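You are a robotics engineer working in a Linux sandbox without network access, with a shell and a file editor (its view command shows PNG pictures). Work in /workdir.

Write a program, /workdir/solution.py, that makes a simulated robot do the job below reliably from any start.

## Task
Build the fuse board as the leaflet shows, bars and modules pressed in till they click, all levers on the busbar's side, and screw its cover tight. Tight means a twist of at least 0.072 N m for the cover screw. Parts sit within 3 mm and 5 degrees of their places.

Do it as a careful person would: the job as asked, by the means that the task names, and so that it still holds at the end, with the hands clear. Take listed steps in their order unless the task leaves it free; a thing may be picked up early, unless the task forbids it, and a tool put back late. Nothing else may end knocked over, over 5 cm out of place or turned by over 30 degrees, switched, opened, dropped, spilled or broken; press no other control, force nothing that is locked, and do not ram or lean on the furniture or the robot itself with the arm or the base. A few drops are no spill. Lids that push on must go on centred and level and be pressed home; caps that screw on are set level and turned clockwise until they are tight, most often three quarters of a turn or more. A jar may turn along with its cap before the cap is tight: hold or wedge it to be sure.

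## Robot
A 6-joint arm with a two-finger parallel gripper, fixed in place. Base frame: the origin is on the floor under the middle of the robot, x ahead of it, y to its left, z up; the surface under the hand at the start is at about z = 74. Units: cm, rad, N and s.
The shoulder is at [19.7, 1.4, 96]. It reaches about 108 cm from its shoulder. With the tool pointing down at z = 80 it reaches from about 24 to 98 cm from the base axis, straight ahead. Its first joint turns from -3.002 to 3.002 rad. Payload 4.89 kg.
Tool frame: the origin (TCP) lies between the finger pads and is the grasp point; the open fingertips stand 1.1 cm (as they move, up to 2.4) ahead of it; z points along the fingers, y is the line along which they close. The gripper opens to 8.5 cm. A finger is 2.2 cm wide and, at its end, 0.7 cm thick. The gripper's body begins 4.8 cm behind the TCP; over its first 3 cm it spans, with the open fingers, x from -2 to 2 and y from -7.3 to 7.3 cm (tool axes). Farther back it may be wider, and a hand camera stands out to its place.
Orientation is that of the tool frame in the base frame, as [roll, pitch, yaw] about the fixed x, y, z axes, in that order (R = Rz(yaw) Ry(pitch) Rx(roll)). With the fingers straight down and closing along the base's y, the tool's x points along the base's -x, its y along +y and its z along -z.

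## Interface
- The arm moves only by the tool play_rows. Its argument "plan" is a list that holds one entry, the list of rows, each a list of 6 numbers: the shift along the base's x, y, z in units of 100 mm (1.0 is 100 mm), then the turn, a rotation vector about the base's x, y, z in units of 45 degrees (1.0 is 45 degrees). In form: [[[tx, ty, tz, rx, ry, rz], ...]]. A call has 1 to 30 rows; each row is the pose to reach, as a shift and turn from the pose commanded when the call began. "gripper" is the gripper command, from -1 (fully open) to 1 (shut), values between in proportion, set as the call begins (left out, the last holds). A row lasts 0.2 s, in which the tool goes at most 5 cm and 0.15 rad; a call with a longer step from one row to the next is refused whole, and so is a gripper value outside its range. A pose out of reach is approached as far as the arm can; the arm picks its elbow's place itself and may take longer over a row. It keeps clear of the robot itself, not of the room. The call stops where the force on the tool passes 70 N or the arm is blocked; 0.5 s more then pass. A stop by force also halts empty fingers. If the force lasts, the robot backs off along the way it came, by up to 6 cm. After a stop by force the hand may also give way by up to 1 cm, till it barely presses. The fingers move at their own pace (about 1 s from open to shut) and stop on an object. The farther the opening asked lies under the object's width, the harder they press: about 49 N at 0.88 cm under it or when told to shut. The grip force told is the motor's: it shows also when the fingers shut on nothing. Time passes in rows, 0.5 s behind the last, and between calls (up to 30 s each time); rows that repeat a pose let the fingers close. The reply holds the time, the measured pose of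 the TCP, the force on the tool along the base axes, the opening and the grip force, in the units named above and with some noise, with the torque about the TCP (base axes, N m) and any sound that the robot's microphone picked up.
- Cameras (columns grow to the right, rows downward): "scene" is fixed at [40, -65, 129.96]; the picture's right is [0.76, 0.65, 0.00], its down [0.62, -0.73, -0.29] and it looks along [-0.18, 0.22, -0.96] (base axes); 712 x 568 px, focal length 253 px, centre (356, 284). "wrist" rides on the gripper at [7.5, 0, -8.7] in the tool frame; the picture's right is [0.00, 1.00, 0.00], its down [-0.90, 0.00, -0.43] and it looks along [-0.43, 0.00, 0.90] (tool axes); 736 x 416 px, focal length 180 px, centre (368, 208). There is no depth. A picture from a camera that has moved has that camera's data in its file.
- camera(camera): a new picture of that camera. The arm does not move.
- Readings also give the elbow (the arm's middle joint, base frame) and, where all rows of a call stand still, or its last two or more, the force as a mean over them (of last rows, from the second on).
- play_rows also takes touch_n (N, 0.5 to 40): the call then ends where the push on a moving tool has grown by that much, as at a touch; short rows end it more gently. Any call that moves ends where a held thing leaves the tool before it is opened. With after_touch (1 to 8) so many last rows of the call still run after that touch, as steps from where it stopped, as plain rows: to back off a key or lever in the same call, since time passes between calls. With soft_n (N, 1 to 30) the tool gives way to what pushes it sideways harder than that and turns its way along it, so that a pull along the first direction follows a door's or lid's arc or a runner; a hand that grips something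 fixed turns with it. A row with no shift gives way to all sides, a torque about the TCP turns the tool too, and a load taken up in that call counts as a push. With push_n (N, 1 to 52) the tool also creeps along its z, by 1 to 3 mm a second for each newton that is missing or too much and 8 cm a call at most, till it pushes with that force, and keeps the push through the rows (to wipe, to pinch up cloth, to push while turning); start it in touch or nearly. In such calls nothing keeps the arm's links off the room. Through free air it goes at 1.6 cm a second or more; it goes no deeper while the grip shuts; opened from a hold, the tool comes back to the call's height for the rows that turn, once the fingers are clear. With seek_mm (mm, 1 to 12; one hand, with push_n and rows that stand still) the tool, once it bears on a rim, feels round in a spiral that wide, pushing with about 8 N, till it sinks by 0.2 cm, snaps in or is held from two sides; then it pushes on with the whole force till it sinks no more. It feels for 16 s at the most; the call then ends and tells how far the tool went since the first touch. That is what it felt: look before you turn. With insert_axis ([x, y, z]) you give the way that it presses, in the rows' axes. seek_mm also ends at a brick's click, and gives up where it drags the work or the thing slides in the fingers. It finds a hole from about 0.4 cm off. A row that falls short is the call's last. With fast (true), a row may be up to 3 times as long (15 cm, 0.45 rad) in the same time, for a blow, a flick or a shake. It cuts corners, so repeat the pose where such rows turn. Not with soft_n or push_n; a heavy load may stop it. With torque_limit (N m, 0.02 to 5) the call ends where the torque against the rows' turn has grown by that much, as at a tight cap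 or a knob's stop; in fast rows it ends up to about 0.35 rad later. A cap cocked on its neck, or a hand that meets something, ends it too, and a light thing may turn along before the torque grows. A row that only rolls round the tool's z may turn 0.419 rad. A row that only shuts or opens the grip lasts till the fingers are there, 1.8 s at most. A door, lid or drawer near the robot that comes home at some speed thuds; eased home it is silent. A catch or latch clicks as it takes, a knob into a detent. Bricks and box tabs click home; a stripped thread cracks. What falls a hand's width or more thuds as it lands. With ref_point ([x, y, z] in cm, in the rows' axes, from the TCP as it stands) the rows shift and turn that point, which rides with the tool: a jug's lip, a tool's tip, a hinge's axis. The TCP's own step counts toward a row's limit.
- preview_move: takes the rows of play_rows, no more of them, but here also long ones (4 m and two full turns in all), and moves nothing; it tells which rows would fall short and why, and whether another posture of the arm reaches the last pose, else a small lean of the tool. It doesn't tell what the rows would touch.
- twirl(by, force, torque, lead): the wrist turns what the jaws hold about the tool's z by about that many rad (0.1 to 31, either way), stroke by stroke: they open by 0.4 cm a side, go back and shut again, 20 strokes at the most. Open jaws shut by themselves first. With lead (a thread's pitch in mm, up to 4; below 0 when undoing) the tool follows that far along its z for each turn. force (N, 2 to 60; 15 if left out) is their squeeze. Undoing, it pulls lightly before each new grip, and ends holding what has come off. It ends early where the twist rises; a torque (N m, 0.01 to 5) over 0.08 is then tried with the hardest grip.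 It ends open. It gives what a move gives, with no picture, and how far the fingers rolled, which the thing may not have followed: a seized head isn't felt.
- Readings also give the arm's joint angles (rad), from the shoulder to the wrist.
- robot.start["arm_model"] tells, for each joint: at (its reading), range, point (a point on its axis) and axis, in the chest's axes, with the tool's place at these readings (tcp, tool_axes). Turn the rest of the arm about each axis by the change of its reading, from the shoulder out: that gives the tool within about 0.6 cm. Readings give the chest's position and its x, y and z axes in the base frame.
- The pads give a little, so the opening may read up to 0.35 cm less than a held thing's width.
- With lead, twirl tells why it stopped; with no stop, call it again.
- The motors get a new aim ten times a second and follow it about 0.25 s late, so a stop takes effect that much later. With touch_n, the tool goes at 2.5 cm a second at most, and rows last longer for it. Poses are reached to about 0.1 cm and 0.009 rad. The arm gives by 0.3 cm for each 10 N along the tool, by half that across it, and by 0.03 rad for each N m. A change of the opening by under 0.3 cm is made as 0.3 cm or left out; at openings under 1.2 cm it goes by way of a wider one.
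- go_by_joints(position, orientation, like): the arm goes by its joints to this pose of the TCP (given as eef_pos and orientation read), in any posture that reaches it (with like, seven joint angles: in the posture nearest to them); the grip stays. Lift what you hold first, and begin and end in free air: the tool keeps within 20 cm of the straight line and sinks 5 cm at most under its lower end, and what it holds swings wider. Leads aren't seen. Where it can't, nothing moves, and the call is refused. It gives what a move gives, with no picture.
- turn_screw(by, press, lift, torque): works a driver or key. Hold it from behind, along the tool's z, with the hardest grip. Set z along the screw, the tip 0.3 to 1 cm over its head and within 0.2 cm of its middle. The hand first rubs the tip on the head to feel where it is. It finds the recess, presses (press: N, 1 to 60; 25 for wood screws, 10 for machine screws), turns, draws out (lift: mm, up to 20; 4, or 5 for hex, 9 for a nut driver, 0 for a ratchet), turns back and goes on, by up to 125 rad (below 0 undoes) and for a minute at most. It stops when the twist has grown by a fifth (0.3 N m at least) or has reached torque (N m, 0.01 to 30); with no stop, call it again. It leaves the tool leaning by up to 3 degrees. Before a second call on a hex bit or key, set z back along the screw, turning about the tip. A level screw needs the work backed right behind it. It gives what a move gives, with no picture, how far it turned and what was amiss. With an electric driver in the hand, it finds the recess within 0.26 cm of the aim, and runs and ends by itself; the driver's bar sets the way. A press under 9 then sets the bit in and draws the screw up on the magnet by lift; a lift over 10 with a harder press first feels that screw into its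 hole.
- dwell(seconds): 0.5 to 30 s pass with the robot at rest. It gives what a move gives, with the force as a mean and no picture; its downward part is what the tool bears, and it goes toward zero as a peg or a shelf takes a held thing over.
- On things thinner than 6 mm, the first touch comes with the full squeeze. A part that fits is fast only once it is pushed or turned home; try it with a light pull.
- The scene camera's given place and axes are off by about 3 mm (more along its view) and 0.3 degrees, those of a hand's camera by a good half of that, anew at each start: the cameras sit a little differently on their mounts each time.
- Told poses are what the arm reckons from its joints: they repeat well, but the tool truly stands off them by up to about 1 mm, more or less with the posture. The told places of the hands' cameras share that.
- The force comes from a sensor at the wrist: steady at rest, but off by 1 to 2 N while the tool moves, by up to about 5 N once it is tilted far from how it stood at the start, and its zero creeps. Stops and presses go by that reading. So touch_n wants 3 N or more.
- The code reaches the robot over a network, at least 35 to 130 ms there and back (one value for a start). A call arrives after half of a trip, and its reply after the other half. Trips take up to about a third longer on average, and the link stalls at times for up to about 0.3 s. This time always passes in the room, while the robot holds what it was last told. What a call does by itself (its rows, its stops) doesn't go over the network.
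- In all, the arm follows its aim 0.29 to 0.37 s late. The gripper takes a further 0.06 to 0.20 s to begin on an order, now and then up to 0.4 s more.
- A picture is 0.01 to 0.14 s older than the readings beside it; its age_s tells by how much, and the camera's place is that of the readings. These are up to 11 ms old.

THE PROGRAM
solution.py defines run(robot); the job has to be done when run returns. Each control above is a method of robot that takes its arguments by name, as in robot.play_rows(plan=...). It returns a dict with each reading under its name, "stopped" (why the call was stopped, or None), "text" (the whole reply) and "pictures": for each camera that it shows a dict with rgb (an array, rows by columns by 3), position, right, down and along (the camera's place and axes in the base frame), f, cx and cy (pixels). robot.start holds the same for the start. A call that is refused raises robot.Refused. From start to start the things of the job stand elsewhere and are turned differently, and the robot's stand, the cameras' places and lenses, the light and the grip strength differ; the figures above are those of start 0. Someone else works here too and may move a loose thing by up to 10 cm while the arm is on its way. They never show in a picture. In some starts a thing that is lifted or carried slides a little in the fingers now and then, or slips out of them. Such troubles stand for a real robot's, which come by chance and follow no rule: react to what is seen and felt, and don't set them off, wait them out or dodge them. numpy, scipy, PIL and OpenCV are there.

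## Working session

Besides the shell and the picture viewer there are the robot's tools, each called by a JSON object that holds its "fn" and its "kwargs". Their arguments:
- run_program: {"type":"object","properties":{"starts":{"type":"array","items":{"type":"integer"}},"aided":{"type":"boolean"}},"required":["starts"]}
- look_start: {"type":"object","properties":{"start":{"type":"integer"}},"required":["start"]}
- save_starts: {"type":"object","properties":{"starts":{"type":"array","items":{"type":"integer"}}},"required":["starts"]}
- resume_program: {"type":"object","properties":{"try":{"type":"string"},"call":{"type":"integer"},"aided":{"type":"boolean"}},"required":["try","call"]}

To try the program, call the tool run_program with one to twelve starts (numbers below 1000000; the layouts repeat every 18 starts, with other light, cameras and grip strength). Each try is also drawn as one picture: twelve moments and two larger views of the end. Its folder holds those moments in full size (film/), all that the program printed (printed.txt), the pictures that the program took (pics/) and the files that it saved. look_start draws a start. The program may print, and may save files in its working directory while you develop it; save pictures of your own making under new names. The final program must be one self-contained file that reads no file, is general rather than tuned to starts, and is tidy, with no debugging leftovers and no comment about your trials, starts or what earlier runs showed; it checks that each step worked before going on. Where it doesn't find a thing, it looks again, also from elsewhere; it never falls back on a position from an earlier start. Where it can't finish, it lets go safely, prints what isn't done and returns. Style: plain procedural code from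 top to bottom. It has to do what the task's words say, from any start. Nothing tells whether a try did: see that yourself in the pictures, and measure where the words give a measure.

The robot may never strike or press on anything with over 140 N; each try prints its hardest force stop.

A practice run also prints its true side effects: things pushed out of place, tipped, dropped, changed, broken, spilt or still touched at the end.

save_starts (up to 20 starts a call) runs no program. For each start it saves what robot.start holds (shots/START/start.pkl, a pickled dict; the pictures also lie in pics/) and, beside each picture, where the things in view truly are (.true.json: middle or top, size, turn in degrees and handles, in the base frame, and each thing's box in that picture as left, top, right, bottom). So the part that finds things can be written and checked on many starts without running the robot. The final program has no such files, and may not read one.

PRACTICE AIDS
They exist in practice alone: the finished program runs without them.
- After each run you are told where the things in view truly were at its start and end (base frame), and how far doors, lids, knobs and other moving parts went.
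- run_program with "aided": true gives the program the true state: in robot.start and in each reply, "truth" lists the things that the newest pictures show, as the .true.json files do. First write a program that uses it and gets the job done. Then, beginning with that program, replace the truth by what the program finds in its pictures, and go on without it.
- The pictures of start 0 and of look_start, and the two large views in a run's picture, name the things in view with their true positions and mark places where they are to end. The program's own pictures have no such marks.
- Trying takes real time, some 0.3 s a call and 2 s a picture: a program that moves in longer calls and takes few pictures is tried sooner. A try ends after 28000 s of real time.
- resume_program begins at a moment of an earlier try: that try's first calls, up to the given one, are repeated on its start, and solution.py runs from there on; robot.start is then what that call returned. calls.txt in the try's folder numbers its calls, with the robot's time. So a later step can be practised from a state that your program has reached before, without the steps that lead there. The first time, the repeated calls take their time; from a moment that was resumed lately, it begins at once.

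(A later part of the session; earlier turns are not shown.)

```bash
cd /workdir && cat src/d_vision.py
```

```text
# ---------------------------------------------------------------- seeing

HUES = [(24, 28, 39, 43), (8, 13, 25, 29), (-30, -15, 8, 13), (39, 44, 75, 90), (75, 95, 150, 170), (190, 205, 240, 260)]
WOOD_TINT = np.float32([1.21, 1.0, 0.74])
ON_BENCH = np.eye(6)[[0, 1, 5]]


def ramp(values, zero, one):
    return np.clip((values - zero) / (one - zero), 0, 1)


def rays(view, u, v):
    """The directions in which a view's pixels look."""
    ahead = np.stack(np.broadcast_arrays((u - view.centre[0]) / view.f, (v - view.centre[1]) / view.f, 1.0), -1)
    return ahead @ eye_of(view)[:3, :3].T


def eye_of(view):
    return view.told @ world.mount[view.camera]


def project(view, points):
    seen = apply(inverse(eye_of(view)), points)
    return view.f * seen[..., :2] / np.maximum(seen[..., 2:], 0.01) + view.centre


def sample(image, pixels, how=cv2.INTER_LINEAR):
    pixels = np.float32(pixels).reshape(len(pixels), -1, 2)
    return cv2.remap(image, pixels, None, how)


def balance(view):
    """Gains that take the camera's colour cast out, judged by the wood of the bench."""
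    hue, strength, light = cv2.split(cv2.cvtColor(view.rgb, cv2.COLOR_RGB2HSV))
    wood = (abs(hue - 32) < 14) & (abs(strength - 0.46) < 0.14) & (light > 50) & (light < 245) & (view.weight > 0.2 * view.weight.max())
    tints = world.tints[view.camera]
    if wood.mean() > 0.02 and len(tints) < 12:
        tints.append(np.median(view.rgb[wood] / view.rgb[wood][:, 1:2], 0))
    return WOOD_TINT / np.median(tints, 0) if tints else np.ones(3, np.float32)


def shades_of(view):
    """How much each pixel looks like each of the colours."""
    rgb = view.rgb * (1 + (balance(view) - 1) * ramp(view.rgb[..., 1:2], 255, 235))
    hue, strength, _ = cv2.split(cv2.cvtColor(rgb, cv2.COLOR_RGB2HSV))
    hue[hue > 300] -= 360
    coloured = ramp(strength + 0.07 * (abs(hue - 30) > 20), 0.2, 0.33)
    shades = [coloured * ramp(hue, a, b) * ramp(hue, d, c) for a, b, c, d in HUES]
    wood, warmth = shades[WOOD] * ramp(strength, 0.56, 0.48), rgb[..., 0] - rgb[..., 2]

    def against_wood(image, width):
        usual = (image * wood * view.weight).sum() / ((wood * view.weight).sum() + 1e-6) + 0.01
        return image * (cv2.blur(wood, (width, width)) + 0.01) / (cv2.blur(image * wood, (width, width)) + 0.01 * usual)

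    light = against_wood(rgb.mean(2), 61)
    pale = (1 - coloured) * ramp(light, 0.55, 0.9)
    dark = np.maximum((1 - coloured) * ramp(light, 1.05, 0.75), ramp(light, 0.55, 0.35) * ramp(strength, 0.55, 0.38))
    steel = ramp(against_wood(warmth, 21), 0.85, 0.5) * ramp(against_wood(strength, 21), 0.97, 0.8)
    brass = ramp(hue, 28, 34) * ramp(hue, 65, 55) * ramp(strength, 0.4, 0.52)
    hole = ramp(light / (cv2.erode(light, cv2.circle(np.zeros((9, 9), np.uint8), (4, 4), 4, 1)) + 0.01), 0.95, 0.7)
    not_wood = 1 - ramp(strength, 0.17, 0.27) * ramp(abs(hue - 32), 14, 9) * ramp(np.maximum(light, strength), 0.28, 0.38)
    shades += [pale, dark, steel, brass, hole, np.maximum(1 - coloured, dark), not_wood, shades[WOOD] * ramp(warmth, 0, 150)]
    return [np.uint8(255 * shade) for shade in shades]


def view_of(camera, picture):
    """A picture with its camera's pose, its colours, and a weight for each pixel by how sharply it sees from above."""
    told = pose(np.column_stack([picture["right"], picture["down"], picture["along"]]), picture["position"])
    robot = np.vstack([moved(arm.at, hand(arm.opening)), arm_outline(arm.at) if camera == "scene" else NO_BOXES])
    view = SimpleNamespace(camera=camera, told=told, f=picture["f"], centre=np.array([picture["cx"], picture["cy"]]) - 0.5,
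                           rgb=cv2.GaussianBlur(np.float32(picture["rgb"]), (0, 0), 0.6),
                           robot=robot[np.linalg.norm(robot[:, :3] - told[:3, 3], axis=1) > 2.5])
    rows, columns = view.rgb.shape[:2]
    ways = rays(view, np.arange(1.5, columns, 4), np.arange(1.5, rows, 4)[:, None])
    free = np.isinf(first_hit(told[:3, 3], ways.reshape(-1, 3), np.vstack([view.robot, moved(arm.at, arm.load)]))[0]).reshape(ways.shape[:2])
    steep = np.maximum(-ways[..., 2], 0) / np.linalg.norm(ways, axis=2)
    weight = free * steep ** 6 * (view.f / max(told[2, 3] - world.bench, 20)) ** 2 / 30
    view.weight = cv2.resize(np.float32(weight), (columns, rows))
    view.shades = shades_of(view)
    return view


def plan_view(views, colour, corner, size, grain):
    """A map of one colour in the level plane through the corner, blended from the views."""
    total, weights = np.zeros(size[::-1], np.float32), 1e-4
    for view in views:
        lens = np.array([[view.f, 0, view.centre[0]], [0, view.f, view.centre[1]], [0, 0, 1]])
        warp = lens @ (inverse(eye_of(view)) @ pose(grain * AXES, corner))[:3, [0, 1, 3]]
        shade, weight = (cv2.warpPerspective(image, warp, size, flags=cv2.WARP_INVERSE_MAP | cv2.INTER_LINEAR)
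                         for image in (view.shades[colour], view.weight))
        total += shade * weight
        weights += weight
    return total / weights / 255


def footprints(shapes, low, size, grain):
    """A map from the corner low on, with 1 under each set of points."""
    marks = np.zeros(size[::-1], np.uint8)
    for points in shapes:
        cv2.fillConvexPoly(marks, cv2.convexHull(np.int32(np.round((points[:, :2] - low) / grain))), 1)
    return marks


def pattern(kind, rest):
    """The thing seen from above: points with their colours, in groups; the last group rings it and should differ."""
    boxes, step = moved(rest, kind.boxes), kind.grain / 2
    ring = max(3, round(0.42 / step) * (kind is SCREW))
    line_up = np.arange(-kind.radius - (ring + 3) * step, kind.radius + (ring + 3) * step, step)
    starts = np.stack(np.broadcast_arrays(line_up, line_up[:, None], 50.0), -1)
    drop, index = first_hit(starts.reshape(-1, 3), np.tile(-UP, (starts.size // 3, 1)), boxes)
    empty = (np.isinf(drop) | (kind.colours[index] == WOOD)).reshape(starts.shape[:2])
    away, nearest = distance_transform_edt(empty, return_indices=True)
    colours = kind.colours[index].reshape(empty.shape)[tuple(nearest)]
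    starts[..., 2] -= drop.reshape(empty.shape)[tuple(nearest)]
    groups = []
    for colour in np.unique(kind.colours):
        depth = distance_transform_edt(~empty & (colours == colour))
        if depth.max():
            groups.append(depth >= min(depth.max(), 2))
    colours[empty & np.isin(colours, (BRASS, STEEL, DARK))] = NOT_WOOD if kind is SCREW else PLAIN
    groups = [np.c_[starts[group], colours[group]] for group in groups + [(away >= ring) & (away <= ring + 1)]]
    return [group[np.unique(np.int32(np.arange(40) * 0.618 % 1 * len(group)))] for group in groups]


def agreement(kind, means):
    """One score from the mean shade of each group of a pattern. A screw is told from an edge by the bare wood all round it."""
    return np.prod([mean + 0.03 for mean in means[:-1]], 0) ** (1 / (len(means) - 1)) * (1 - means[-1]) ** (4 if kind is SCREW else 1)


def search(kind, rest, views, low, high, count, others):
    """The poses between two corners of the bench where the thing's pattern suits the views best."""
    grain, groups, maps = kind.grain, pattern(kind, rest), {}
    edge = int(kind.radius / grain) + 6
    columns, rows = np.int32((high - low) / grain)
    for group in groups:
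        group[:, 2] = np.round(group[:, 2] / grain) * grain
        for height, colour in set(map(tuple, group[:, 2:])) - set(maps):
            maps[height, colour] = plan_view(views, int(colour), np.r_[low - edge * grain, world.bench + height],
                                             (columns + 2 * edge, rows + 2 * edge), grain)
    free = cv2.dilate(footprints([world.outline], low, (columns, rows), grain), np.ones((3, 3)), iterations=int(1 / grain))
    free &= ~footprints(corners_of(others[others[:, 2] < world.bench + 8]), low, (columns, rows), grain)
    found = []
    for half_turn in (0, 180):
        best, best_yaw = np.zeros((2, rows, columns), np.float32)
        for yaw in range(half_turn, half_turn + 180, 5):
            means = []
            for group in groups:
                cells = np.int32(np.round(apply(spin(2, yaw), group[:, :3]) / grain)) + edge
                total = np.zeros_like(best)
                for (i, j, _), key in zip(cells, group[:, 2:]):
                    total += maps[tuple(key)][j:j + rows, i:i + columns]
                means.append(total / len(group))
            score = agreement(kind, means) * free
            best_yaw[score > best] = yaw
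            best = np.maximum(best, score)
        for j, i in np.argwhere((best >= cv2.dilate(best, np.ones((9, 9)))) & (best > 0.15)):
            found.append((best[j, i], shift(*(low + grain * np.array([i, j])), world.bench) @ spin(2, best_yaw[j, i]) @ rest))
    return [T for _, T in sorted(found, key=lambda f: -f[0])[:count]]


def in_sight(view, points, boxes):
    """Which points lie in the picture, hidden neither by the robot nor by the boxes."""
    eye, pixels = eye_of(view)[:3, 3], project(view, points)
    seen = ((pixels > 6) & (pixels < 2 * view.centre - 6)).all(1)
    if seen.any():
        ways, middle = eye - points[seen], points[seen].mean(0)
        share = np.clip((boxes[:, :3] - middle) @ (eye - middle) / np.sum((eye - middle) ** 2), 0, 1)
        aside = np.linalg.norm(boxes[:, :3] - middle - share[:, None] * (eye - middle), axis=1)
        near = aside < np.linalg.norm(boxes[:, 3:6], axis=1) + np.linalg.norm(points[seen] - middle, axis=1).max()
        seen[seen] = first_hit(points[seen], ways, np.vstack([view.robot, boxes[near]]), -0.025)[0] > 1
    return seen


def edge_profiles(kind, T, views, others, reach):
    """For each edge point in sight, the contrast across the edge in quarter pixels,
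    and how fast the point moves that way with a twist of the thing and with one of the camera."""
    points, ways, middle = apply(T, kind.points), kind.ways @ T[:3, :3].T, apply(T, kind.middle)
    steps, boxes = np.arange(-reach - 0.5, reach + 0.6, 0.25), np.vstack([moved(T, kind.boxes), others])
    contrasts, rates = [np.zeros((0, len(steps) - 4))], [np.zeros((0, 12))]
    for view in views:
        along, eye = project(view, points + 0.01 * ways) - project(view, points), eye_of(view)
        seen = in_sight(view, points, boxes) & (np.linalg.norm(along, axis=1) > 0.016)
        if not seen.any():
            continue
        at, along = points[seen], along[seen] / np.linalg.norm(along[seen], axis=1)[:, None]
        pixels, across = project(view, at), along[:, ::-1] * (-1, 1)
        strip = sum(sample(view.rgb, (pixels + k * along)[:, None] + across[:, None] * steps[:, None], cv2.INTER_CUBIC) for k in (-1, 0, 1))
        contrasts.append(np.linalg.norm(strip[:, 4:] - strip[:, :-4], axis=2) / (strip.mean((1, 2)) + 60)[:, None])
        rate = np.stack([((project(view, at + 0.001 * way) - pixels) * across).sum(1) / 0.001 for way in AXES], 1)
        rates.append(np.c_[rate, np.cross(at - middle, rate), -rate @ eye[:3, :3], np.cross(rate, at - eye[:3, 3]) @ eye[:3, :3]])
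    return np.vstack(contrasts), np.vstack(rates)


def nearest_edges(contrast, reach):
    """How many pixels off the likeliest edge lies in each profile, and how clear it is."""
    steps = np.linspace(-reach, reach, contrast.shape[1])[1:-1]
    peaks = (contrast[:, 1:-1] >= contrast[:, :-2]) & (contrast[:, 1:-1] > contrast[:, 2:])
    peak = (peaks * np.sqrt(contrast[:, 1:-1]) * np.exp(-0.5 * (steps / (0.6 * reach)) ** 2)).argmax(1)
    before, top, after = (contrast[np.arange(len(peak)), peak + k] for k in range(3))
    return steps[peak] + 0.125 * (before - after) / np.minimum(before - 2 * top + after, -1e-4), peaks.any(1) * ramp(top, 0.03, 0.2)


def robust_solution(A, miss, weight, scale, doubt):
    """Least squares that gives way to outliers; doubt is how far each unknown may be expected to be off."""
    x = np.zeros(A.shape[1])
    for width in (3, 2, 1, 1, 1):
        trust = weight ** 2 / (1 + ((miss - A @ x) / (width * scale)) ** 2) / (4 * scale) ** 2
        x = np.linalg.solve(A.T @ (A * trust[:, None]) + np.diag(1 / doubt ** 2), A.T @ (trust * miss))
    return x


def twisted(T, twist, about=np.zeros(3)):
    return pose(rotation_matrix(twist[3:]), about + twist[:3]) @ pose(place=-about) @ T


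def align(kind, T, views, others, slack, freedom=ON_BENCH):
    """Tries all small moves of a pose, up to slack in each of three ways, and takes the one that meets the most edges."""
    sizes = np.where(freedom[:, 3:].any(1), slack / kind.radius * 1.5, slack)
    twists = (np.indices((11, 11, 11)).reshape(3, -1).T / 5 - 1) * sizes @ freedom
    contrast, rates = edge_profiles(kind, T, views, others, 20)
    if not len(contrast):
        return T
    keep = slice(None, None, 1 + len(contrast) // 1000)
    blur = 4 * np.clip(0.12 * slack * np.median(np.linalg.norm(rates[:, :3], axis=1)), 0.3, 2)
    ridges = gaussian_filter1d(np.sqrt(np.minimum(contrast[keep], 0.5)), blur, axis=1)
    cells = np.clip(np.int32(4 * (rates[keep, :6] @ twists.T + 20) + 0.5), 0, ridges.shape[1] - 1)
    return twisted(T, twists[np.take_along_axis(ridges, cells, 1).sum(0).argmax()], apply(T, kind.middle))


def fit(kind, T, views, others=NO_BOXES, freedom=ON_BENCH, reaches=(2.5, 1.5, 1.5), mount=False):
    """Moves a pose, by the twists allowed, till the thing's edges lie on those in the views. Also gives the share that do."""
    doubt = np.r_[np.where(freedom[:, 3:].any(1), 0.1, 0.5), [0.2] * 3, [0.004] * 3]
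    for reach in reaches:
        contrast, rates = edge_profiles(kind, T, views, others, reach)
        miss, weight = nearest_edges(contrast, reach)
        A = np.c_[rates[:, :6] @ freedom.T, rates[:, 6:] * mount]
        x = robust_solution(A, miss, weight, 0.15 * reach, doubt)
        T = twisted(T, x[:-6] @ freedom, apply(T, kind.middle))
        world.mount["wrist"] = world.mount["wrist"] @ twisted(np.eye(4), x[-6:])
    return T, (np.sqrt(weight) * (abs(miss - A @ x) < 0.6)).sum() / (len(miss) + 5)


def likeness(kind, T, views, others=NO_BOXES):
    """How well the colours in the views bear out that the thing is at T."""
    groups = pattern(kind, pose(T[:3, :3]))
    members = np.concatenate([[k] * len(group) for k, group in enumerate(groups)]).astype(int)
    points, colours = np.vstack(groups)[:, :3] + T[:3, 3], np.int32(np.vstack(groups)[:, 3])
    shade, weights = np.zeros((2, len(points)))
    for view in views:
        pixels = project(view, points)
        weight = sample(view.weight, pixels)[:, 0] * in_sight(view, points + 0.05 * UP, np.vstack([moved(T, kind.boxes), others]))
        for colour in set(colours):
            shade += (colours == colour) * weight * sample(view.shades[colour], pixels)[:, 0] / 255
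        weights += weight
    shade, weights = (np.bincount(members, values, len(groups)) for values in (shade, weights))
    return agreement(kind, shade / (weights + 1e-6))
```

```bash
cd /workdir && cat src/e_world.py src/f_plan.py
```

```text
# ---------------------------------------------------------------- finding things

STOCK = [(CASE, 1), (LEAFLET, 1), (COVER, 1), (DRIVER, 1), (MAIN_SWITCH, 1), (LEAKAGE_SWITCH, 1), (EARTH_BAR, 1), (NEUTRAL_BAR, 1),
         (GREEN_BREAKER, 2), (BLUE_BREAKER, 2), (ORANGE_BREAKER, 2), (BUSBAR, 1), (BLANK, 1), (ENTRY, 2), (SCREW_STAND, 1), (SCREW, 2)]


def obstacles(*but):
    """The room that the things on the bench take, but for those named."""
    return np.vstack([NO_BOXES] + [moved(t.pose, t.kind.bulk) for t in world.things if not any(t is b for b in (arm.held, *but))])


def free_level():
    """The height over which there is nothing but the leaflet."""
    boxes = obstacles(*[t for t in world.things if t.kind is LEAFLET])
    return max([world.bench + world.headroom, *(boxes[:, 2] + extent(boxes)[:, 2] + 1.5)])


def middle_of(thing):
    return apply(thing.pose, thing.kind.middle)


def look(camera="wrist"):
    world.view = view_of(camera, arm.robot.camera(camera=camera)["pictures"][camera])
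    return world.view


def vantage(place, away, lean, side, roll):
    """The tool pose whose camera is so far from the place, leaning from over it to a side counted from the robot's."""
    return (pose(place=place) @ spin(2, heading(arm.base - place) + side) @ spin(1, lean) @ spin(2, roll - side)
            @ tool_down((0, 0, 0), 0) @ shift(*(-CAMERA - (0, 0, away))))


def look_from(choices):
    """A view from the first of these tool poses that is free; None if there is none."""
    boxes, outline = obstacles(), grasping_outline()
    for T in choices:
        high = hover(T)
        if reachable(T) and reachable(high) and gap(np.vstack([moved(T, outline), moved(high, outline), arm_outline(T)]), boxes) > 1.5:
            travel(T)
            return look()
    return None


def look_at(place, away, rolls=(0, 60, -60, 120, -120)):
    return look_from(vantage(place, away + more, lean, 0, roll) for lean in (0, 12, 24, 36) for more in (0, 5) for roll in rolls)


def bench_outline(views):
    """An outline round the stretches of bright wood within reach."""
    low, cells = arm.base[:2] - (25, 115), (140, 230)
    x, y = np.meshgrid(np.arange(cells[0]) + low[0], np.arange(cells[1]) + low[1])
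    warmth = plan_view(views, WARMTH, np.r_[low, world.bench], cells, 1.0) * (np.hypot(x - arm.base[0], y - arm.base[1]) < 112)
    wood = cv2.morphologyEx(np.uint8(warmth > 0.62 * np.percentile(warmth, 96)), cv2.MORPH_OPEN, np.ones((3, 3)))
    labels = cv2.connectedComponents(wood, connectivity=4)[1]
    sizes = np.bincount(labels.ravel(), wood.ravel())
    bench = sizes[labels] >= 0.15 * sizes.max()
    return cv2.convexHull(np.float32(np.c_[x[bench], y[bench]]))[:, 0]


def sweep(radius, away=34, outline=None):
    """Looks down on the bench from places along an arc about the robot. Without an outline, finds the bench's as it goes."""
    places = [np.r_[arm.base[:2] + radius * spin(2, a)[:2, 0], world.bench] for a in np.arange(-90, 90, np.degrees(away * 0.62 / radius))]
    while True:
        world.outline = bench_outline(world.views) if outline is None else outline
        open_places = [p for p in places if cv2.pointPolygonTest(world.outline, tuple(p[:2]), True) > -6]
        if not open_places:
            return
        place = min(open_places, key=lambda p: np.linalg.norm(p - arm.at[:3, 3]))
        places = [p for p in places if p is not place]
        world.views += filter(None, [look_at(place, away)])


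def find(kind, views, low, high, others, count=1):
    """Up to so many poses at which the views show a thing of this kind, each with its score, the best first."""
    rated, found = [], []
    for rest in kind.rests:
        for T in search(kind, rest, views, low, high, 4 + 3 * count, others):
            sharpest = sorted(views, key=lambda v: -sample(v.weight, project(v, apply(T, [kind.middle])))[0, 0])[:4]
            T, share = fit(kind, align(kind, T, sharpest, others, 2.5 * kind.grain), sharpest, others)
            rated.append((share * likeness(kind, T, views, others), T))
    for score, T in sorted(rated, key=lambda r: -r[0]):
        if len(found) < count and score > 0.05 and gap(moved(T, kind.bulk), others) > -0.3:
            found.append((score, T))
            others = np.vstack([others, moved(T, kind.bulk)])
    return found


def take_stock(stock):
    """Adds the things of these kinds that the survey's views show."""
    for kind, count in stock:
        for score, T in find(kind, world.views, world.outline.min(0) - 3, world.outline.max(0) + 3, obstacles(), count):
            world.things.append(SimpleNamespace(kind=kind, pose=T, score=score))


def calibrate(case):
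    """Finds how the hand's camera sits on its mount, and the bench's height, from views of the case all round."""
    place = middle_of(case)
    views = [look_from(vantage(place, 24 + more, lean, side, roll + turn) for more in (0, 6) for turn in (0, 25, -25))
             for lean, side, roll in ((0, 0, 0), (30, 0, 80), (28, -90, 140), (28, 90, -80), (15, 0, -140))]
    views = [view for view in views if view]
    found = find(CASE, views, place[:2] - 14, place[:2] + 14, NO_BOXES) if len(views) > 1 else []
    if not found:
        raise Trouble("the case was not seen well enough")
    T, reaches = align(CASE, found[0][1], views, NO_BOXES, 0.5), (4, 3, 2, 1.5, 1.5, 1.5)
    T, _ = fit(CASE, T, views, freedom=np.eye(6)[[0, 1, 2, 5]], reaches=reaches, mount=True)
    if abs(T[2, 3] - world.bench) > 0.3:
        world.bench = T[2, 3]
    T[2, 3] = world.bench
    case.pose, _ = fit(CASE, T, views, reaches=reaches[2:], mount=True)


def survey():
    """Looks the bench over, and lists what is on it."""
    for radius in (56, 42, 68):
        sweep(radius)
        world.things = []
        take_stock(STOCK[:2])
        if len(world.things) == 2:
            break
    else:
        raise Trouble("the case and the leaflet were not found")
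    world.case = world.things[0]
    calibrate(world.case)
    sweep(82)
    world.things = [world.case]
    take_stock(STOCK[1:])
    world.headroom = 12.0
    for thing in world.things:
        doubtful = thing.kind is SCREW or thing.kind.grasps and thing.score < 0.25
        if doubtful and not confirm(thing, thing.pose) and not seek(thing, world.views):
            forget(thing)


def refit(thing, view, slack=0.5):
    """Corrects a thing's pose from one view. Returns whether the view bore it out."""
    others = np.vstack([obstacles(thing), moved(arm.at, arm.load)])
    T, share = fit(thing.kind, align(thing.kind, thing.pose, [view], others, slack), [view], others)
    if share > 0.36:
        thing.pose = T
    return share > 0.36


def confirm(thing, T):
    """Looks closely at where a thing is thought to be. Returns whether it is there."""
    kind, place = thing.kind, apply(T, thing.kind.middle)
    view = look_at(place, 15 + kind.radius)
    found = find(kind, [view], place[:2] - 3, place[:2] + 3, obstacles(thing)) if view else []
    there = bool(found) and found[0][0] > (0.33 if kind is SCREW else 0.2)
    if there:
        thing.pose = found[0][1]
    return there


def seek(thing, views, place=np.zeros(3), around_it=300):
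    """Looks closely at the likeliest spots that the views show for a thing, till it is found."""
    low, high = np.maximum(place[:2] - around_it, world.outline.min(0) - 3), np.minimum(place[:2] + around_it, world.outline.max(0) + 3)
    return (low < high - 2).all() and any(confirm(thing, T) for _, T in find(thing.kind, views, low, high, obstacles(thing), 4))


def seek_nearby(thing):
    place = np.r_[middle_of(thing)[:2], world.bench]
    views = [look_at(place, 32, rolls) for rolls in ((-70, -30, 0), (70, 30, 0))]
    return seek(thing, [view for view in views if view], place, 16)


def seek_everywhere(thing):
    for away, radii in ((34, (56, 82)), (24, (48, 62, 76, 90))):
        world.views = [look("scene")]
        for radius in radii:
            sweep(radius, away, world.outline)
        if seek(thing, world.views):
            return True
    return False


def locate(thing):
    """Makes sure of a thing's pose by a close look. If it isn't there, looks around it, then all over the bench."""
    if not (confirm(thing, thing.pose) or seek_nearby(thing) or seek_everywhere(thing)):
        raise Trouble(f"the {thing.kind.name} was not found")


def forget(thing):
    world.things = [t for t in world.things if t is not thing]


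def check_around(place):
    """Finds anew each thing near a place that the last view shows to have left its spot. Returns whether all were in their spots."""
    gone = []
    for thing in world.things:
        kind, others = thing.kind, obstacles(thing)
        if kind.grasps and kind is not SCREW and thing is not arm.held and np.linalg.norm(middle_of(thing) - place) < 18 + kind.radius:
            if in_sight(world.view, apply(thing.pose, kind.points), others).mean() > 0.75:
                gone += [thing] * bool(fit(kind, thing.pose, [world.view], others)[1] < 0.22)
    for thing in gone:
        if not (seek_nearby(thing) or seek_everywhere(thing)):
            forget(thing)
    return not gone


def thing_of(kind):
    """The nearest loose thing of a kind. If none is known, looks for one all over the bench."""
    known = [thing for thing in world.things if thing.kind is kind]
    if known:
        return min(known, key=lambda thing: np.linalg.norm(middle_of(thing) - arm.base))
    thing = SimpleNamespace(kind=kind, pose=world.case.pose)
    if not seek_everywhere(thing):
        raise Trouble(f"the {kind.name} was not found")
    world.things.append(thing)
    return thing


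# ---------------------------------------------------------------- choosing grasps and places

TRANSFER_COST = 3.0


def add_grasp(kind, T, width, cost, final, lean, grope=False):
    """Lists a tool pose in the thing's frame as a grasp, with the rests in which it keeps the hand off the bench."""
    opening = min(width + 1.6, FULL_OPENING)
    if gap(moved(T, hand(opening)), kind.bulk) < 0.05:
        return
    rests = [-(rest @ T)[2, 2] > np.cos(np.radians(lean + 0.5))
             and all(lowest(moved(rest @ T, hand(w)[:2])) > 0 and lowest(moved(rest @ T, hand(w)[2:])) > 0.25 for w in (width, opening))
             and lowest(moved(rest @ T, hand(width)[2:7])) > 0.8 for rest in kind.rests]
    if any(rests):
        kind.grasps.append(SimpleNamespace(pose=T, width=width, cost=cost, final=final, rests=rests, grope=grope))


def add_grasps(kind, axis, width, centre, angles=range(0, 360, 15), floor=None, cost=0.0, final=False, lean=66):
    """Grasps that close along one of the thing's axes on the centre, coming from the angles given about that axis.
    The fingertips stop short of the bench in each rest, and of the floor, a height on the thing."""
    for angle in angles:
        back = spin(axis, angle)[:3, 1 if axis == 2 else 2]
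        limits = [(rest[2, :3], 0.15 - rest[2, 3]) for rest in kind.rests if rest[2, :3] @ back > 0.3] + [(UP, floor)] * bool(floor)
        for y in (AXES[axis], -AXES[axis]):
            x, tip = np.cross(back, y), centre - 0.9 * back
            for up, level in limits:
                tip = tip + up * max(0, level + PAD * abs(x @ up) - tip @ up)
            T = pose(np.column_stack([x, y, -back]), tip + back * fingertip(width))
            add_grasp(kind, T, width, cost + final * abs(angle) / 15, final, lean)


def list_grasps():
    """All the ways in which each kind of thing may be held. The final ones are those that can fit it."""
    for kind in (MAIN_SWITCH, LEAKAGE_SWITCH, ORANGE_BREAKER, BLUE_BREAKER, GREEN_BREAKER, BLANK):
        width = 2 * kind.bulk[0, 3]
        for aside in (0,) if width > 2 else (-0.5, 0.5) if kind is BLANK else (-0.5,):
            add_grasps(kind, 1, 4.44, (aside, 0, 5.9), [0], 5.0, final=True)
        add_grasps(kind, 1, 4.44, (0, 0, 4.0 if kind is BLANK else 5.6), floor=None if kind is BLANK else 4.85)
        add_grasps(kind, 0, width, (0, 0, 4.5))
        for end in (-3.5, 3.5) * (kind is not BLANK):
            add_grasps(kind, 2, 4.68, (0, end + np.sign(end) * 0.3, 2.34), cost=1.0)
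    add_grasps(BLANK, 2, 6.47, (0, 0, 3.715), cost=1.0)
    for kind in (EARTH_BAR, NEUTRAL_BAR):
        add_grasps(kind, 1, 0.9, (0, 0, 2.45), [0], 1.55, final=True)
        add_grasps(kind, 0, 8.0, (0, 0, 0.9), cost=0.5)
        add_grasps(kind, 1, 1.2, (0, 0, 0.9))
        for along in (-2.5, 0, 2.5):
            add_grasps(kind, 2, 2.4, (along, 0, 1.2), cost=0.2 * abs(along))
    add_grasps(BUSBAR, 1, 1.2, (0, 0, 1.6), [0], 0.75, final=True, lean=90)
    for along in (-5.4, 0, 5.4):
        add_grasps(BUSBAR, 1, 1.2, (along, 0, 0.9), cost=0.2 * abs(along))
        add_grasps(BUSBAR, 2, 2.6, (along, 0, 1.3), cost=0.2 * abs(along))
    add_grasps(ENTRY, 1, 1.38, (0, 0, 2.5), [0], 1.6, final=True)
    add_grasps(ENTRY, 1, 1.38, (0, 0, 1.9))
    add_grasps(ENTRY, 0, 4.6, (0, 0, 1.7))
    add_grasps(COVER, 1, 6.62, (0, 0, 2.0), range(-45, 46, 15), 1.3, final=True)
    add_grasps(DRIVER, 1, 3.26, (0, 0, 15.0), range(-135, -44, 15))
    add_grasps(DRIVER, 1, 3.26, (0, 0, 16.7), [-31], final=True)
    lying = SCREW.rests[0]
    for lean, turn in [(58, 180), (52, 180), (64, 180)] + [(lean, turn) for lean in (0, 30, -30, 45) for turn in (0, 180)]:
        corner = shift(lying[0, 3] + 0.05 * (lean > 50), 0, 0.04) @ spin(2, turn) @ spin(1, -lean) @ spin(0, 180)
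        T = inverse(lying) @ corner @ shift(PAD * np.sign(lean), 0, -fingertip(0.8))
        add_grasp(SCREW, T, 0.8, abs(lean - 58) / 12 * (lean > 50), lean > 50, 66, grope=True)


def spots_for(thing, shun):
    """The roomiest free places on the bench, away from a point to shun if there is one, and a cost for each."""
    low, size = arm.base[:2] - (20, 100), (120, 200)
    x, y = np.meshgrid(np.arange(size[0]) + low[0], np.arange(size[1]) + low[1])
    room = distance_transform_edt(footprints(corners_of(obstacles(thing)), low, size, 1.0) == 0)
    inside, radius = distance_transform_edt(footprints([world.outline], low, size, 1.0)), np.hypot(x - arm.base[0], y - arm.base[1])
    cost = 0.15 * np.maximum(12 - room, 0) + 0.15 * np.maximum(12 - inside, 0) + 0.03 * abs(radius - 66)
    cost[(room < 2.5) | (inside < 5) | (radius > 90)] = np.inf
    if shun is not None:
        cost[np.hypot(x - shun[0], y - shun[1]) < 18] = np.inf
    spots = []
    while len(spots) < 24 and np.isfinite(cost.min()):
        best = np.unravel_index(cost.argmin(), cost.shape)
        spots.append((shift(x[best], y[best], world.bench), cost[best]))
        cost[np.hypot(x - x[best], y - y[best]) < 5.5] = np.inf
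    return spots


def rest_of(thing):
    return int(np.argmax([rest[2, :3] @ thing.pose[2, :3] for rest in thing.kind.rests]))


def room_for_hand(T, width, others):
    """The clearance of the hand and arm at T, and the opening that the fingers have room for."""
    links = np.vstack([arm_outline(T), arm_outline(above(T, hand(width), world.bench + world.headroom))])
    room = min(gap(moved(T, hand(width)), others), gap(links, others) - 1, lowest(links) - world.bench - 1)
    for opening in np.minimum([width + 1.6, width + 0.9], FULL_OPENING):
        opened = gap(moved(T, hand(opening)), others)
        if opened > 0.5:
            break
    return min(room, opened), opening


def room_for_thing(kind, T, others):
    boxes = moved(T, kind.bulk)
    return min(gap(boxes, others), *[cv2.pointPolygonTest(world.outline, tuple(p), True) - 1 for p in boxes[:, :2]])


def plan(thing, goals=(), fitting=False, shun=None, without=None):
    """The first transfer of the cheapest way to bring a thing to one of the goals, setting it down and taking it anew as needed.
    Without goals, any free place away from the point to shun will do. Gives None if there is no way."""
    kind, others = thing.kind, obstacles(thing, without)
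    usable, final = np.array([g.rests for g in kind.grasps]).T, np.array([g.final for g in kind.grasps])
    rows = [(thing.pose, usable[rest_of(thing)], 0.0)] + [(T, final if fitting else usable[0], 0.0) for T in goals]
    rows += [(spot @ spin(2, yaw) @ rest, usable[k], price) for spot, price in spots_for(thing, shun)
             for k, rest in enumerate(kind.rests) for yaw in range(0, 360, 15) if goals or k == rest_of(thing)]
    places, allowed, prices = map(np.array, zip(*rows))
    tools = places[:, None] @ np.array([g.pose for g in kind.grasps])
    lifted = tools.copy()
    lifted[..., 2, 3] += np.maximum(world.bench + world.headroom + 1 - places[:, 2:3, 3], 4)
    cost = strain(tools) + prices[:, None] / 2 + [g.cost for g in kind.grasps] + world.whim * world.dice.random(allowed.shape)
    cost[~(allowed & reachable(tools) & reachable(lifted))] = np.inf
    ends, openings = np.arange(1, 1 + len(goals) if goals else len(places)), {}
    while True:
        to_go = np.full(len(places), np.inf)
        to_go[ends] = 0
        for _ in range(4):
            holding = (cost + to_go[:, None]).min(0)
            to_go = np.minimum(to_go, (cost + holding).min(1) + TRANSFER_COST)
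        if np.isinf(to_go[0]):
            return None
        path, place = [], 0
        while to_go[place] > 0:
            grasp = (cost[place] + holding).argmin()
            path += [(place, grasp), (place := (cost[:, grasp] + to_go).argmin(), grasp)]
        unchecked = [pair for pair in path if pair not in openings]
        if not unchecked:
            return SimpleNamespace(grasp=kind.grasps[path[0][1]], opening=openings[path[0]], place=places[path[1][0]],
                                   release=openings[path[1]], last=len(path) == 2)
        for place, grasp in unchecked:
            room, openings[place, grasp] = room_for_hand(tools[place, grasp], kind.grasps[grasp].width, others)
            if fitting and place in ends:
                cost[place, grasp] += np.inf if room < 0.1 else 0
            else:
                cost[place, grasp] += np.inf if room < 0.3 else 1.2 * max(0, 1.5 - room)
            if place > len(goals) and room_for_thing(kind, places[place], others) < 1.5:
                cost[place] = np.inf
```

```bash
cd /workdir && cat src/g_moves.py src/h_fit.py src/z_run.py exp/trace.py dev.py build.sh view.py
```

```text
# ---------------------------------------------------------------- picking up and setting down

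def hold(thing, grip):
    """Notes what the hand holds, if anything, and its pose in the tool frame."""
    arm.held, arm.grip, arm.load = thing, grip, moved(grip, thing.kind.bulk) if thing else NO_BOXES


def height_over(T):
    return arm.at[2, 3] - T[2, 3]


def pick(thing, grasp, opening):
    """Takes a thing off the bench, after a last look at it."""
    set_opening(FULL_OPENING)
    travel(hover(thing.pose @ grasp.pose))
    expected = thing.pose
    if not refit(thing, look()) or distance(expected, thing.pose) > 0.6:
        raise Trouble(f"the {thing.kind.name} is no longer where it was seen")
    T = thing.pose @ grasp.pose
    set_opening(opening)
    settle(raised(T, height_over(T)))
    if not feel(raised(T, 1.8)):
        settle(raised(T, 1.8))
        if feel(raised(T, 0.4 if grasp.grope else 0), 4, 0.2):
            arm.aim = arm.at
        elif not grasp.grope:
            settle(T)
        elif feel(raised(T, -0.4), 3, 0.05):
            settle(raised(arm.at, 0.06))
    if abs(height_over(T)) > 0.35:
        raise Trouble(f"the fingers did not get down beside the {thing.kind.name}")
    x, _, z = np.zeros(3) if grasp.grope else apply(inverse(arm.at), T[:3, 3])
    set_opening(0, 3)
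    if not -0.45 < arm.opening - grasp.width < 0.2:
        set_opening(opening, 2)
        raise Trouble(f"the fingers missed the {thing.kind.name}")
    hold(thing, shift(x, 0, z) @ inverse(grasp.pose))
    arm.width, arm.back = arm.opening, SimpleNamespace(place=thing.pose, release=opening)
    glide(raised(arm.aim, 2), 0.5)
    check_hold()


def still_held():
    return arm.held is not None and arm.opening > 0.5 * arm.width


def check_hold():
    if not still_held():
        raise Trouble(f"the {arm.held.kind.name} slipped out of the fingers")


def check_grip(view):
    """Corrects the pose of the held thing in the fingers, if the view shows that it slid."""
    check_hold()
    kind, T, (x, y, z) = arm.held.kind, arm.at @ arm.grip, arm.at[:3, :3].T
    freedom = np.array([np.r_[x, 0, 0, 0], np.r_[z, 0, 0, 0], np.r_[0, 0, 0, y]])
    before = fit(kind, T, [view], freedom=0 * freedom, reaches=(1.5,))[1]
    slid, share = max((fit(kind, start, [view], freedom=freedom) for start in (T, align(kind, T, [view], NO_BOXES, 1.0, freedom))),
                      key=lambda found: found[1])
    if share > max(before + 0.15, 0.36):
        hold(arm.held, inverse(arm.at) @ slid)


def let_go(opening):
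    """Takes the load off the fingers, opens them and lifts the hand clear."""
    play([arm.aim] * 2)
    set_opening(opening, 3)
    arm.held.pose = arm.at @ arm.grip
    hold(None, None)
    glide(raised(arm.aim, 2), 0.5)
    glide(hover(arm.aim))


def put(place, opening, anyway=False):
    """Sets the held thing down on the bench."""
    thing = arm.held
    travel(hover(place @ inverse(arm.grip)))
    check_grip(look())
    T = place @ inverse(arm.grip)
    settle(raised(T, height_over(T)))
    touched = feel(raised(T, 0.8)) or feel(raised(T, -0.6), 3, 0.08)
    check_hold()
    if not anyway and not (touched and height_over(T) < 0.8):
        raise Trouble(f"the {thing.kind.name} did not come down on the bench")
    glide(raised(arm.aim, 0.05))
    let_go(opening)
    thing.pose = shift(*(thing.pose - place)[:2, 3]) @ place


def recover():
    """Gets the hand empty and clear after a trouble."""
    if still_held():
        try:
            glide(hover(arm.aim), 1.0)
            put(arm.back.place, arm.back.release, anyway=True)
        except Trouble as trouble:
            print(trouble)
    if still_held():
        feel(raised(arm.at, -30))
        let_go(arm.opening + 1.6)
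    if arm.held:
        arm.held.pose = shift(*(apply(arm.at @ arm.grip, arm.held.kind.middle) - middle_of(arm.held))[:2]) @ arm.held.pose
        hold(None, None)
    glide(hover(arm.aim), 1.0)


def make_room(thing, goals, fitting):
    """Moves a loose part out of a thing's way: one that alone blocks it, else the nearest."""
    place = middle_of(thing)
    parts = [t for t in world.things if t is not thing and t.kind.grasps and t.kind is not DRIVER]
    parts = sorted(parts, key=lambda t: np.linalg.norm(middle_of(t) - place))[:6]
    for part in sorted(parts, key=lambda t: not plan(thing, goals, fitting, without=t)):
        locate(part)
        transfer = plan(part, shun=place)
        if transfer:
            pick(part, transfer.grasp, transfer.opening)
            put(transfer.place, transfer.release)
            locate(part)
            return
    raise Trouble(f"there is no way to take the {thing.kind.name}")


def fetch(thing, goals, fitting):
    """Takes a thing up with a grasp that brings it to one of the goals, turning it over on the way as needed."""
    for _ in range(7):
        locate(thing)
        check_around(middle_of(thing))
        transfer = plan(thing, goals, fitting)
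        if not transfer:
            make_room(thing, goals, fitting)
            continue
        pick(thing, transfer.grasp, transfer.opening)
        if transfer.last:
            return transfer
        put(transfer.place, transfer.release)
    raise Trouble(f"the {thing.kind.name} could not be turned the right way")


# ---------------------------------------------------------------- fitting the parts

def step_of(kind, place, turns=(0,), engaged=0.33, clicks=True, beside=0.0):
    """A part's place in the case, and the turns about it that are as good. Under the height engaged, its seat guides it.
    Down to the height beside, it keeps a little off its neighbour."""
    return SimpleNamespace(kind=kind, site=shift(*place), turns=turns, engaged=engaged, clicks=clicks, beside=beside)


EITHER_WAY = (0, 180)
COVER_TOP, SCREW_X = 7.7, 11.7
STEPS = [step_of(BUSBAR, (-1.8, -6.6, 3.25), EITHER_WAY),
         step_of(NEUTRAL_BAR, (5.6, 6.6, 3.25), EITHER_WAY),
         step_of(EARTH_BAR, (-5.6, 6.6, 3.25), EITHER_WAY),
         *[step_of(ENTRY, (x, 9.865, 4.0), EITHER_WAY, 2.6, False) for x in (6, -6)],
         *[step_of(kind, (x + 0.03, 0, 2.5), beside=1.2) for kind, x in (
             (MAIN_SWITCH, 8.1), (LEAKAGE_SWITCH, 4.5), (ORANGE_BREAKER, 1.8), (ORANGE_BREAKER, 0), (BLUE_BREAKER, -1.8),
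             (BLUE_BREAKER, -3.6), (GREEN_BREAKER, -5.4), (GREEN_BREAKER, -7.2))],
         step_of(BLANK, (-8.97, 0, 2.5), EITHER_WAY, beside=2.6),
         step_of(COVER, (0, 0, 6.6), engaged=0.5, clicks=False),
         *[step_of(SCREW, (x, 0, COVER_TOP + 0.85), range(0, 360, 15), 0.25, False) for x in (SCREW_X, -SCREW_X)]]
TAPS = sorted(((0.12 * i, 0.12 * j) for i in range(-2, 3) for j in range(-2, 3)), key=lambda o: np.hypot(1.1 * o[0], o[1]))


def along_case(T, x, y=0.0):
    return shift(*world.case.pose[:3, :2] @ (x, y)) @ T


def find_seat(step, T):
    """Lowers the held part towards the tool pose T. Where it lands on a rim, tries again a little to each side."""
    start = along_case(T, -0.25 * bool(step.beside))
    settle(raised(start, height_over(T)))
    height = max(step.beside, step.engaged + 1.0)
    if feel(raised(start, height)):
        height = height_over(T) + 0.4
    for x, y in TAPS:
        glide(raised(arm.aim, height - height_over(T)), 0.5)
        settle(raised(along_case(T, x, y), height))
        touched = feel(raised(along_case(T, x, y), -0.3 * (step.kind is not SCREW)), 4, 0.1)
        check_hold()
        if not touched or height_over(T) < step.engaged:
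            return
        height = height_over(T) + 0.35
    raise Trouble(f"the {step.kind.name} did not go into its place")


def press(most, depth, until_click):
    """Pushes down step by step, till the force is reached, the tool has gone down by depth or a click is heard; then eases off."""
    arm.heard, start = "", arm.at
    for _ in range(40):
        play([raised(arm.aim, -0.2)] * 3)
        if arm.force[2] - arm.unloaded[2] > most or -height_over(start) > depth or until_click and "snap" in arm.heard:
            break
    play([raised(arm.aim, -0.1)] * 2)
    glide(raised(arm.aim, max(0, arm.force[2] - arm.unloaded[2] - 3) * SPRING), 0.3)
    return "snap" in arm.heard


def thumb(step, T):
    """Presses a part home with the shut fingertips. Returns whether it clicked."""
    set_opening(0, 3)
    top = step.site @ shift(y=0.9 * bool(step.beside))
    tips = apply(world.case.pose @ top, (0, 0, 2 * step.kind.middle[2] + 1.0))
    T = pose(T[:3, :3], np.r_[apply(world.case.pose @ top, (apply(inverse(world.case.pose @ top), T[:3, 3])[0], 0, 0))[:2], tips[2] + fingertip(0)])
    travel(T)
    arm.unloaded = arm.force
    clicked = feel(raised(T, -2.2), 4, 0.1) and press(52, 0.6, True)
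    glide(hover(arm.aim), 1.0)
    return clicked


def install(step):
    """Brings a part to its place in the case and presses it home."""
    case, thing = world.case, thing_of(step.kind)
    if world.whim:
        locate(case)
    transfer = fetch(thing, [case.pose @ step.site @ spin(2, turn) for turn in step.turns], True)
    site = inverse(case.pose) @ transfer.place
    travel(hover(transfer.place @ inverse(arm.grip)))
    view = look()
    check_grip(view)
    if not refit(case, view):
        raise Trouble("the case is no longer where it was seen")
    T = case.pose @ site @ inverse(arm.grip)
    play([arm.aim] * 3)
    arm.unloaded = arm.force
    find_seat(step, T)
    if step.kind is SCREW:
        glide(raised(arm.aim, 0.04))
    else:
        clicked = press(45 if step.clicks else 15, step.engaged + 0.4, step.clicks)
        if not step.clicks and height_over(T) > 0.25:
            raise Trouble(f"the {step.kind.name} did not go all the way down")
    let_go(transfer.release)
    if step.clicks and not clicked and not thumb(step, T):
        print(f"The {step.kind.name} is in its place, but was not heard to click.")
    forget(thing)
    blocks = [(colour, bounds + step.site[:3, 3]) for colour, bounds in step.kind.blocks if step.kind is not SCREW]
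    case.kind = kind_of("case", case.kind.blocks + blocks, [UPRIGHT], CASE.grain)


def begin(robot):
    arm.robot, arm.heard = robot, ""
    hold(None, None)
    list_grasps()
    arm.base = np.array(robot.start["chest position"]) + 6 * np.array(robot.start["chest axes"][0])
    note(robot.start)
    arm.aim = arm.at
    world.bench, world.headroom, world.things = 74.0, 20.0, []
    world.whim, world.dice = 0.0, np.random.default_rng(0)
    world.mount = {"wrist": np.eye(4), "scene": np.eye(4)}
    world.tints = {"wrist": [], "scene": []}
    world.views = [view_of(camera, picture) for camera, picture in robot.start["pictures"].items()]
    swing = np.degrees(-1.5 - joints_for(arm.at)[0])
    if swing > 0:
        play([swung(arm.aim, arm.base, a) for a in np.linspace(0, swing, int(swing / 3) + 2)[1:]])


def persist(job, *details):
    """Does a job, trying again in a slightly different way after each trouble."""
    for attempt in range(7):
        world.whim = 0.3 * attempt
        try:
            return job(*details)
        except Trouble as trouble:
            print(f"Trouble: {trouble}.")
            recover()
    raise Trouble("it failed too often")


def run(robot):
    begin(robot)
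    jobs = [("finding the parts", survey)] + [(f"fitting the {step.kind.name}", install, step) for step in STEPS]
    for done, (_, job, *details) in enumerate(jobs):
        try:
            persist(job, *details)
        except Trouble:
            print("Not done: " + ", ".join(name for name, *_ in jobs[done:]) + ".")
            return
    print("The fuse board is built and its cover is screwed tight.")


import pickle, time, traceback, sys
LOG = SimpleNamespace(n=0, truth=None, calls=0, file=open('log.txt','w'), t0=time.time(), depth=0)
def log(*a): print(f"{LOG.calls:4d} {'  '*LOG.depth}", *a, file=LOG.file, flush=True)
def fmt(T): return f"{T[:3,3].round(2)} yaw {heading(T[:3,0]):.1f} up {T[2,:3].round(2)}"
def state(name):
    pickle.dump(dict(things=[(t.kind.name,t.pose,getattr(t,'score',1)) for t in world.things],outline=getattr(world,'outline',None),mount=world.mount['wrist'],tints=world.tints,bench=world.bench,
        base=arm.base,calls=LOG.calls,blocks=world.case.kind.blocks if hasattr(world,'case') else None),open(name,'wb'))
def look(camera="wrist"):
    r = arm.robot.camera(camera=camera); p = r["pictures"][camera]; LOG.n += 1; LOG.calls += 1; LOG.truth = r.get('truth')
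    d = {k: v for k, v in p.items() if k != 'rgb'}
    d.update(png=cv2.imencode('.png', p['rgb'])[1], cam=camera, at=arm.at, opening=arm.opening, load=arm.load, mount=world.mount['wrist'], truth=r.get('truth'),
             tints=world.tints, things=[(t.kind.name, t.pose) for t in world.things], held=arm.held and (arm.held.kind.name, arm.grip))
    pickle.dump(d, open(f'view_{LOG.n:03d}.pkl', 'wb'))
    world.view = view_of(camera, p)
    return world.view
def err(kind,T):
    if not LOG.truth: return ''
    c=apply(T,kind.middle if kind.name!='case' else CASE.middle); m=[q for q in LOG.truth if kind.name in q['name'] and (kind.name!='cover' or 'screw' not in q['name'])]
    if not m: return ''
    q=min(m,key=lambda q:np.linalg.norm(c-q['centre'])); return f"err {(c-q['centre']).round(2)} tyaw {q.get('yaw')} tilt {q.get('tilt')}"
_note=note
def note(reply):
    LOG.calls+=1; _note(reply)
    extra=[l for l in reply['text'].split('\n') if l.startswith('heard')]
    if getattr(LOG,'verbose',0) or extra or (reply.get('stopped') and 'touch' not in reply['stopped']): log('   .',arm.at[:3,3].round(2),'F',arm.force,'w',arm.opening,reply.get('stopped'),extra)
def traced(name,show):
    f=globals()[name]
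    def g(*a,**k):
        LOG.depth+=1
        try: r=f(*a,**k)
        except Trouble as e: LOG.depth-=1; log(name,'TROUBLE',e); raise
        LOG.depth-=1; s=show(r,*a,**k)
        if s: log(name,s)
        return r
    globals()[name]=g
_find=find
def find(kind,*a):
    r=_find(kind,*a); log('find',kind.name,[(round(float(s),2),T[:2,3].round(1).tolist()) for s,T in r]); return r
_fit=fit
def fit(*a,**k):
    r=_fit(*a,**k); LOG.share=round(float(r[1]),2); LOG.shares=getattr(LOG,'shares',[])[-30:]+[LOG.share]; return r
traced('confirm',lambda r,t,T: f"{t.kind.name} {r} view {LOG.n} {fmt(t.pose)} {err(t.kind,t.pose)}")
_refit=refit
def refit(t,v,*a):
    T=t.pose; r=_refit(t,v,*a); log('refit',t.kind.name,r,LOG.share,'view',LOG.n,'moved',(t.pose-T)[:2,3].round(2),round(degrees_between(t.pose,T),1),err(t.kind,t.pose)); return r
_check_grip=check_grip
def check_grip(v):
    g=arm.grip; _check_grip(v); log('grip',LOG.shares[-3:],'view',LOG.n,'changed',(apply(arm.grip,arm.held.kind.middle)-apply(g,arm.held.kind.middle)).round(2),round(degrees_between(arm.grip,g),1),err(arm.held.kind,arm.at@arm.grip))
_check_around=check_around
def check_around(p):
    LOG.shares=[]; r=_check_around(p); log('neighbours',LOG.shares[:14],r); return r
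def tfmt(r): return r and f"last {r.last} w {r.grasp.width} back {(-r.grasp.pose[:3,2]).round(2)} open {r.opening:.1f}/{r.release:.1f} to {fmt(r.place)} q {joints_for(r.place@r.grasp.pose).round(1)}"
traced('plan',lambda r,t,*a,**k: f"{t.kind.name} {tfmt(r)}")
traced('pick',lambda r,t,g,o: f"{t.kind.name} w {arm.opening} grip {arm.reply['grip_force']}")
traced('put',lambda r,*a,**k: "done")
_feel=feel
def feel(T,*a):
    r=_feel(T,*a)
    if r: log('  touch',round(height_over(T),2),'over aim; z',round(arm.at[2,3]-world.bench,2),'F',arm.force)
    return r
traced('find_seat',lambda r,s,T: f"{s.kind.name} h {height_over(T):.2f} off {(world.case.pose[:3,:2].T@(arm.at-T)[:3,3]).round(2)}")
traced('press',lambda r,*a: f"{r} z {arm.at[2,3]-world.bench:.2f}")
traced('thumb',lambda r,*a: f"{r}")
traced('recover',lambda r: "done")
def after(r,*a):
    state(f'state_{LOG.calls-1:04d}.pkl'); return f"DONE {a[0].kind.name if a and hasattr(a[0],'kind') else ''} t {arm.reply['t']:.0f} real {time.time()-LOG.t0:.0f} cpu {time.process_time():.0f}"
traced('install',after); traced('survey',after)
import glob,pickle,sys,time
import numpy as np
src=''.join(open(f).read() for f in sorted(glob.glob('/workdir/src/*.py')))
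exec(compile(src,'solution','exec'),globals())
from view import mont
arm.base=np.array([6,0,96.]); world.bench=74.0; arm.load=NO_BOXES; arm.held=None
RUNS={int(d.split('start')[1])%18:d for d in sorted(glob.glob('/workdir/runs/02[12]_start*')) if len(glob.glob(d+'/snap_c*'))}
KIND={'fuse board case':CASE,'fuse board cover':COVER,'busbar':BUSBAR,'cable entry':ENTRY,'blanking module':BLANK,'earth bar':EARTH_BAR,'neutral bar':NEUTRAL_BAR,'main switch':MAIN_SWITCH,'earth leakage switch':LEAKAGE_SWITCH,'orange lever breaker':ORANGE_BREAKER,'blue lever breaker':BLUE_BREAKER,'green lever breaker':GREEN_BREAKER}
def P(f): return pickle.load(open(f,'rb'))
def V(f,cam='wrist'):
    d=P(f) if isinstance(f,str) else f
    arm.at=pose(Rotation.from_euler('xyz',d['orientation']).as_matrix(),d['eef_pos']); arm.opening=d.get('opening',d.get('gripper_width',8.5))
    return view_of(cam,d['pictures'][cam] if 'pictures' in d else d)
def reset():
    world.mount={'wrist':np.eye(4),'scene':np.eye(4)}; world.tints={'wrist':[],'scene':[]}; world.bench=74.0
reset()
PAL=np.array([(60,110,150),(0,140,255),(0,0,255),(0,255,255),(0,255,0),(255,80,0),(255,255,255),(120,0,120),(0,0,0),(0,150,150),(0,0,0),(0,0,0)],np.float32)
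def show(v):
    S=np.stack(v.shades,-1).astype(np.float32)/255
    return np.uint8(np.clip(S@PAL,0,255)*(0.4+0.6*(v.weight>0))[...,None])
def bgr(v): return np.uint8(np.clip(v.rgb,0,255))[:,:,::-1].copy()
def overlay(v,kind,T,others=NO_BOXES,s=4,pad=10):
    pts=apply(T,kind.points); uv=project(v,pts); seen=in_sight(v,pts,np.vstack([moved(T,kind.boxes),others]))
    im=cv2.resize(bgr(v),None,fx=s,fy=s,interpolation=cv2.INTER_CUBIC)
    for u in uv[seen]: cv2.circle(im,(int(((u[0]+.5)*s-.5)*16),int(((u[1]+.5)*s-.5)*16)),14,(255,0,255),-1,cv2.LINE_AA,4)
    lo=np.maximum((uv.min(0)-pad)*s,0).astype(int); hi=((uv.max(0)+pad)*s).astype(int)
    return im[lo[1]:hi[1],lo[0]:hi[0]]
def LV(f,mount=True):
    d=P(f); d['rgb']=cv2.imdecode(d['png'],1); arm.at=d['at']; arm.opening=d['opening']; arm.load=d['load']
    if mount: world.mount['wrist']=d['mount']
    v=view_of(d['cam'],d); v.d=d; return v
def LS(dr):
    s=P(dr+'/start.pkl'); arm.base=np.array(s['chest position'])+6*np.array(s['chest axes'][0]); arm.load=NO_BOXES
    return s,[V(s,c) for c in s['pictures']]
NAMED={k.name:k for k,_ in STOCK}
def LW(f):
    w=P(f); world.things=[SimpleNamespace(kind=NAMED[t[0]],pose=t[1],score=t[2] if len(t)>2 else 1) for t in w['things']]; world.case=world.things[0]
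    world.outline=w['outline']; world.mount['wrist']=w['mount']; world.tints=w['tints']; world.bench=w['bench']; world.headroom=12.0; world.whim=0; world.dice=np.random.default_rng(0)
    if w.get('blocks'): world.case.kind=kind_of('case',w['blocks'],[UPRIGHT],0.5)
    arm.held=None; arm.load=NO_BOXES
    return w
#!/bin/bash
# usage: build.sh [extra files]
cd /workdir; cat src/*.py "$@" > solution.py
import sys,pickle,cv2,numpy as np
def load(f):
    if f.endswith('.pkl'): return pickle.load(open(f,'rb'))['rgb'][:,:,::-1]
    return cv2.imread(f)
def mont(ims,cols,out='v/o.png',scale=1):
    ims=[cv2.resize(i,None,fx=scale,fy=scale,interpolation=cv2.INTER_CUBIC) for i in ims]
    h=max(i.shape[0] for i in ims); w=max(i.shape[1] for i in ims)
    rows=(len(ims)+cols-1)//cols
    M=np.zeros((rows*h,cols*w,3),np.uint8)
    for k,i in enumerate(ims): M[k//cols*h:k//cols*h+i.shape[0],k%cols*w:k%cols*w+i.shape[1]]=i
    cv2.imwrite(out,M)
```

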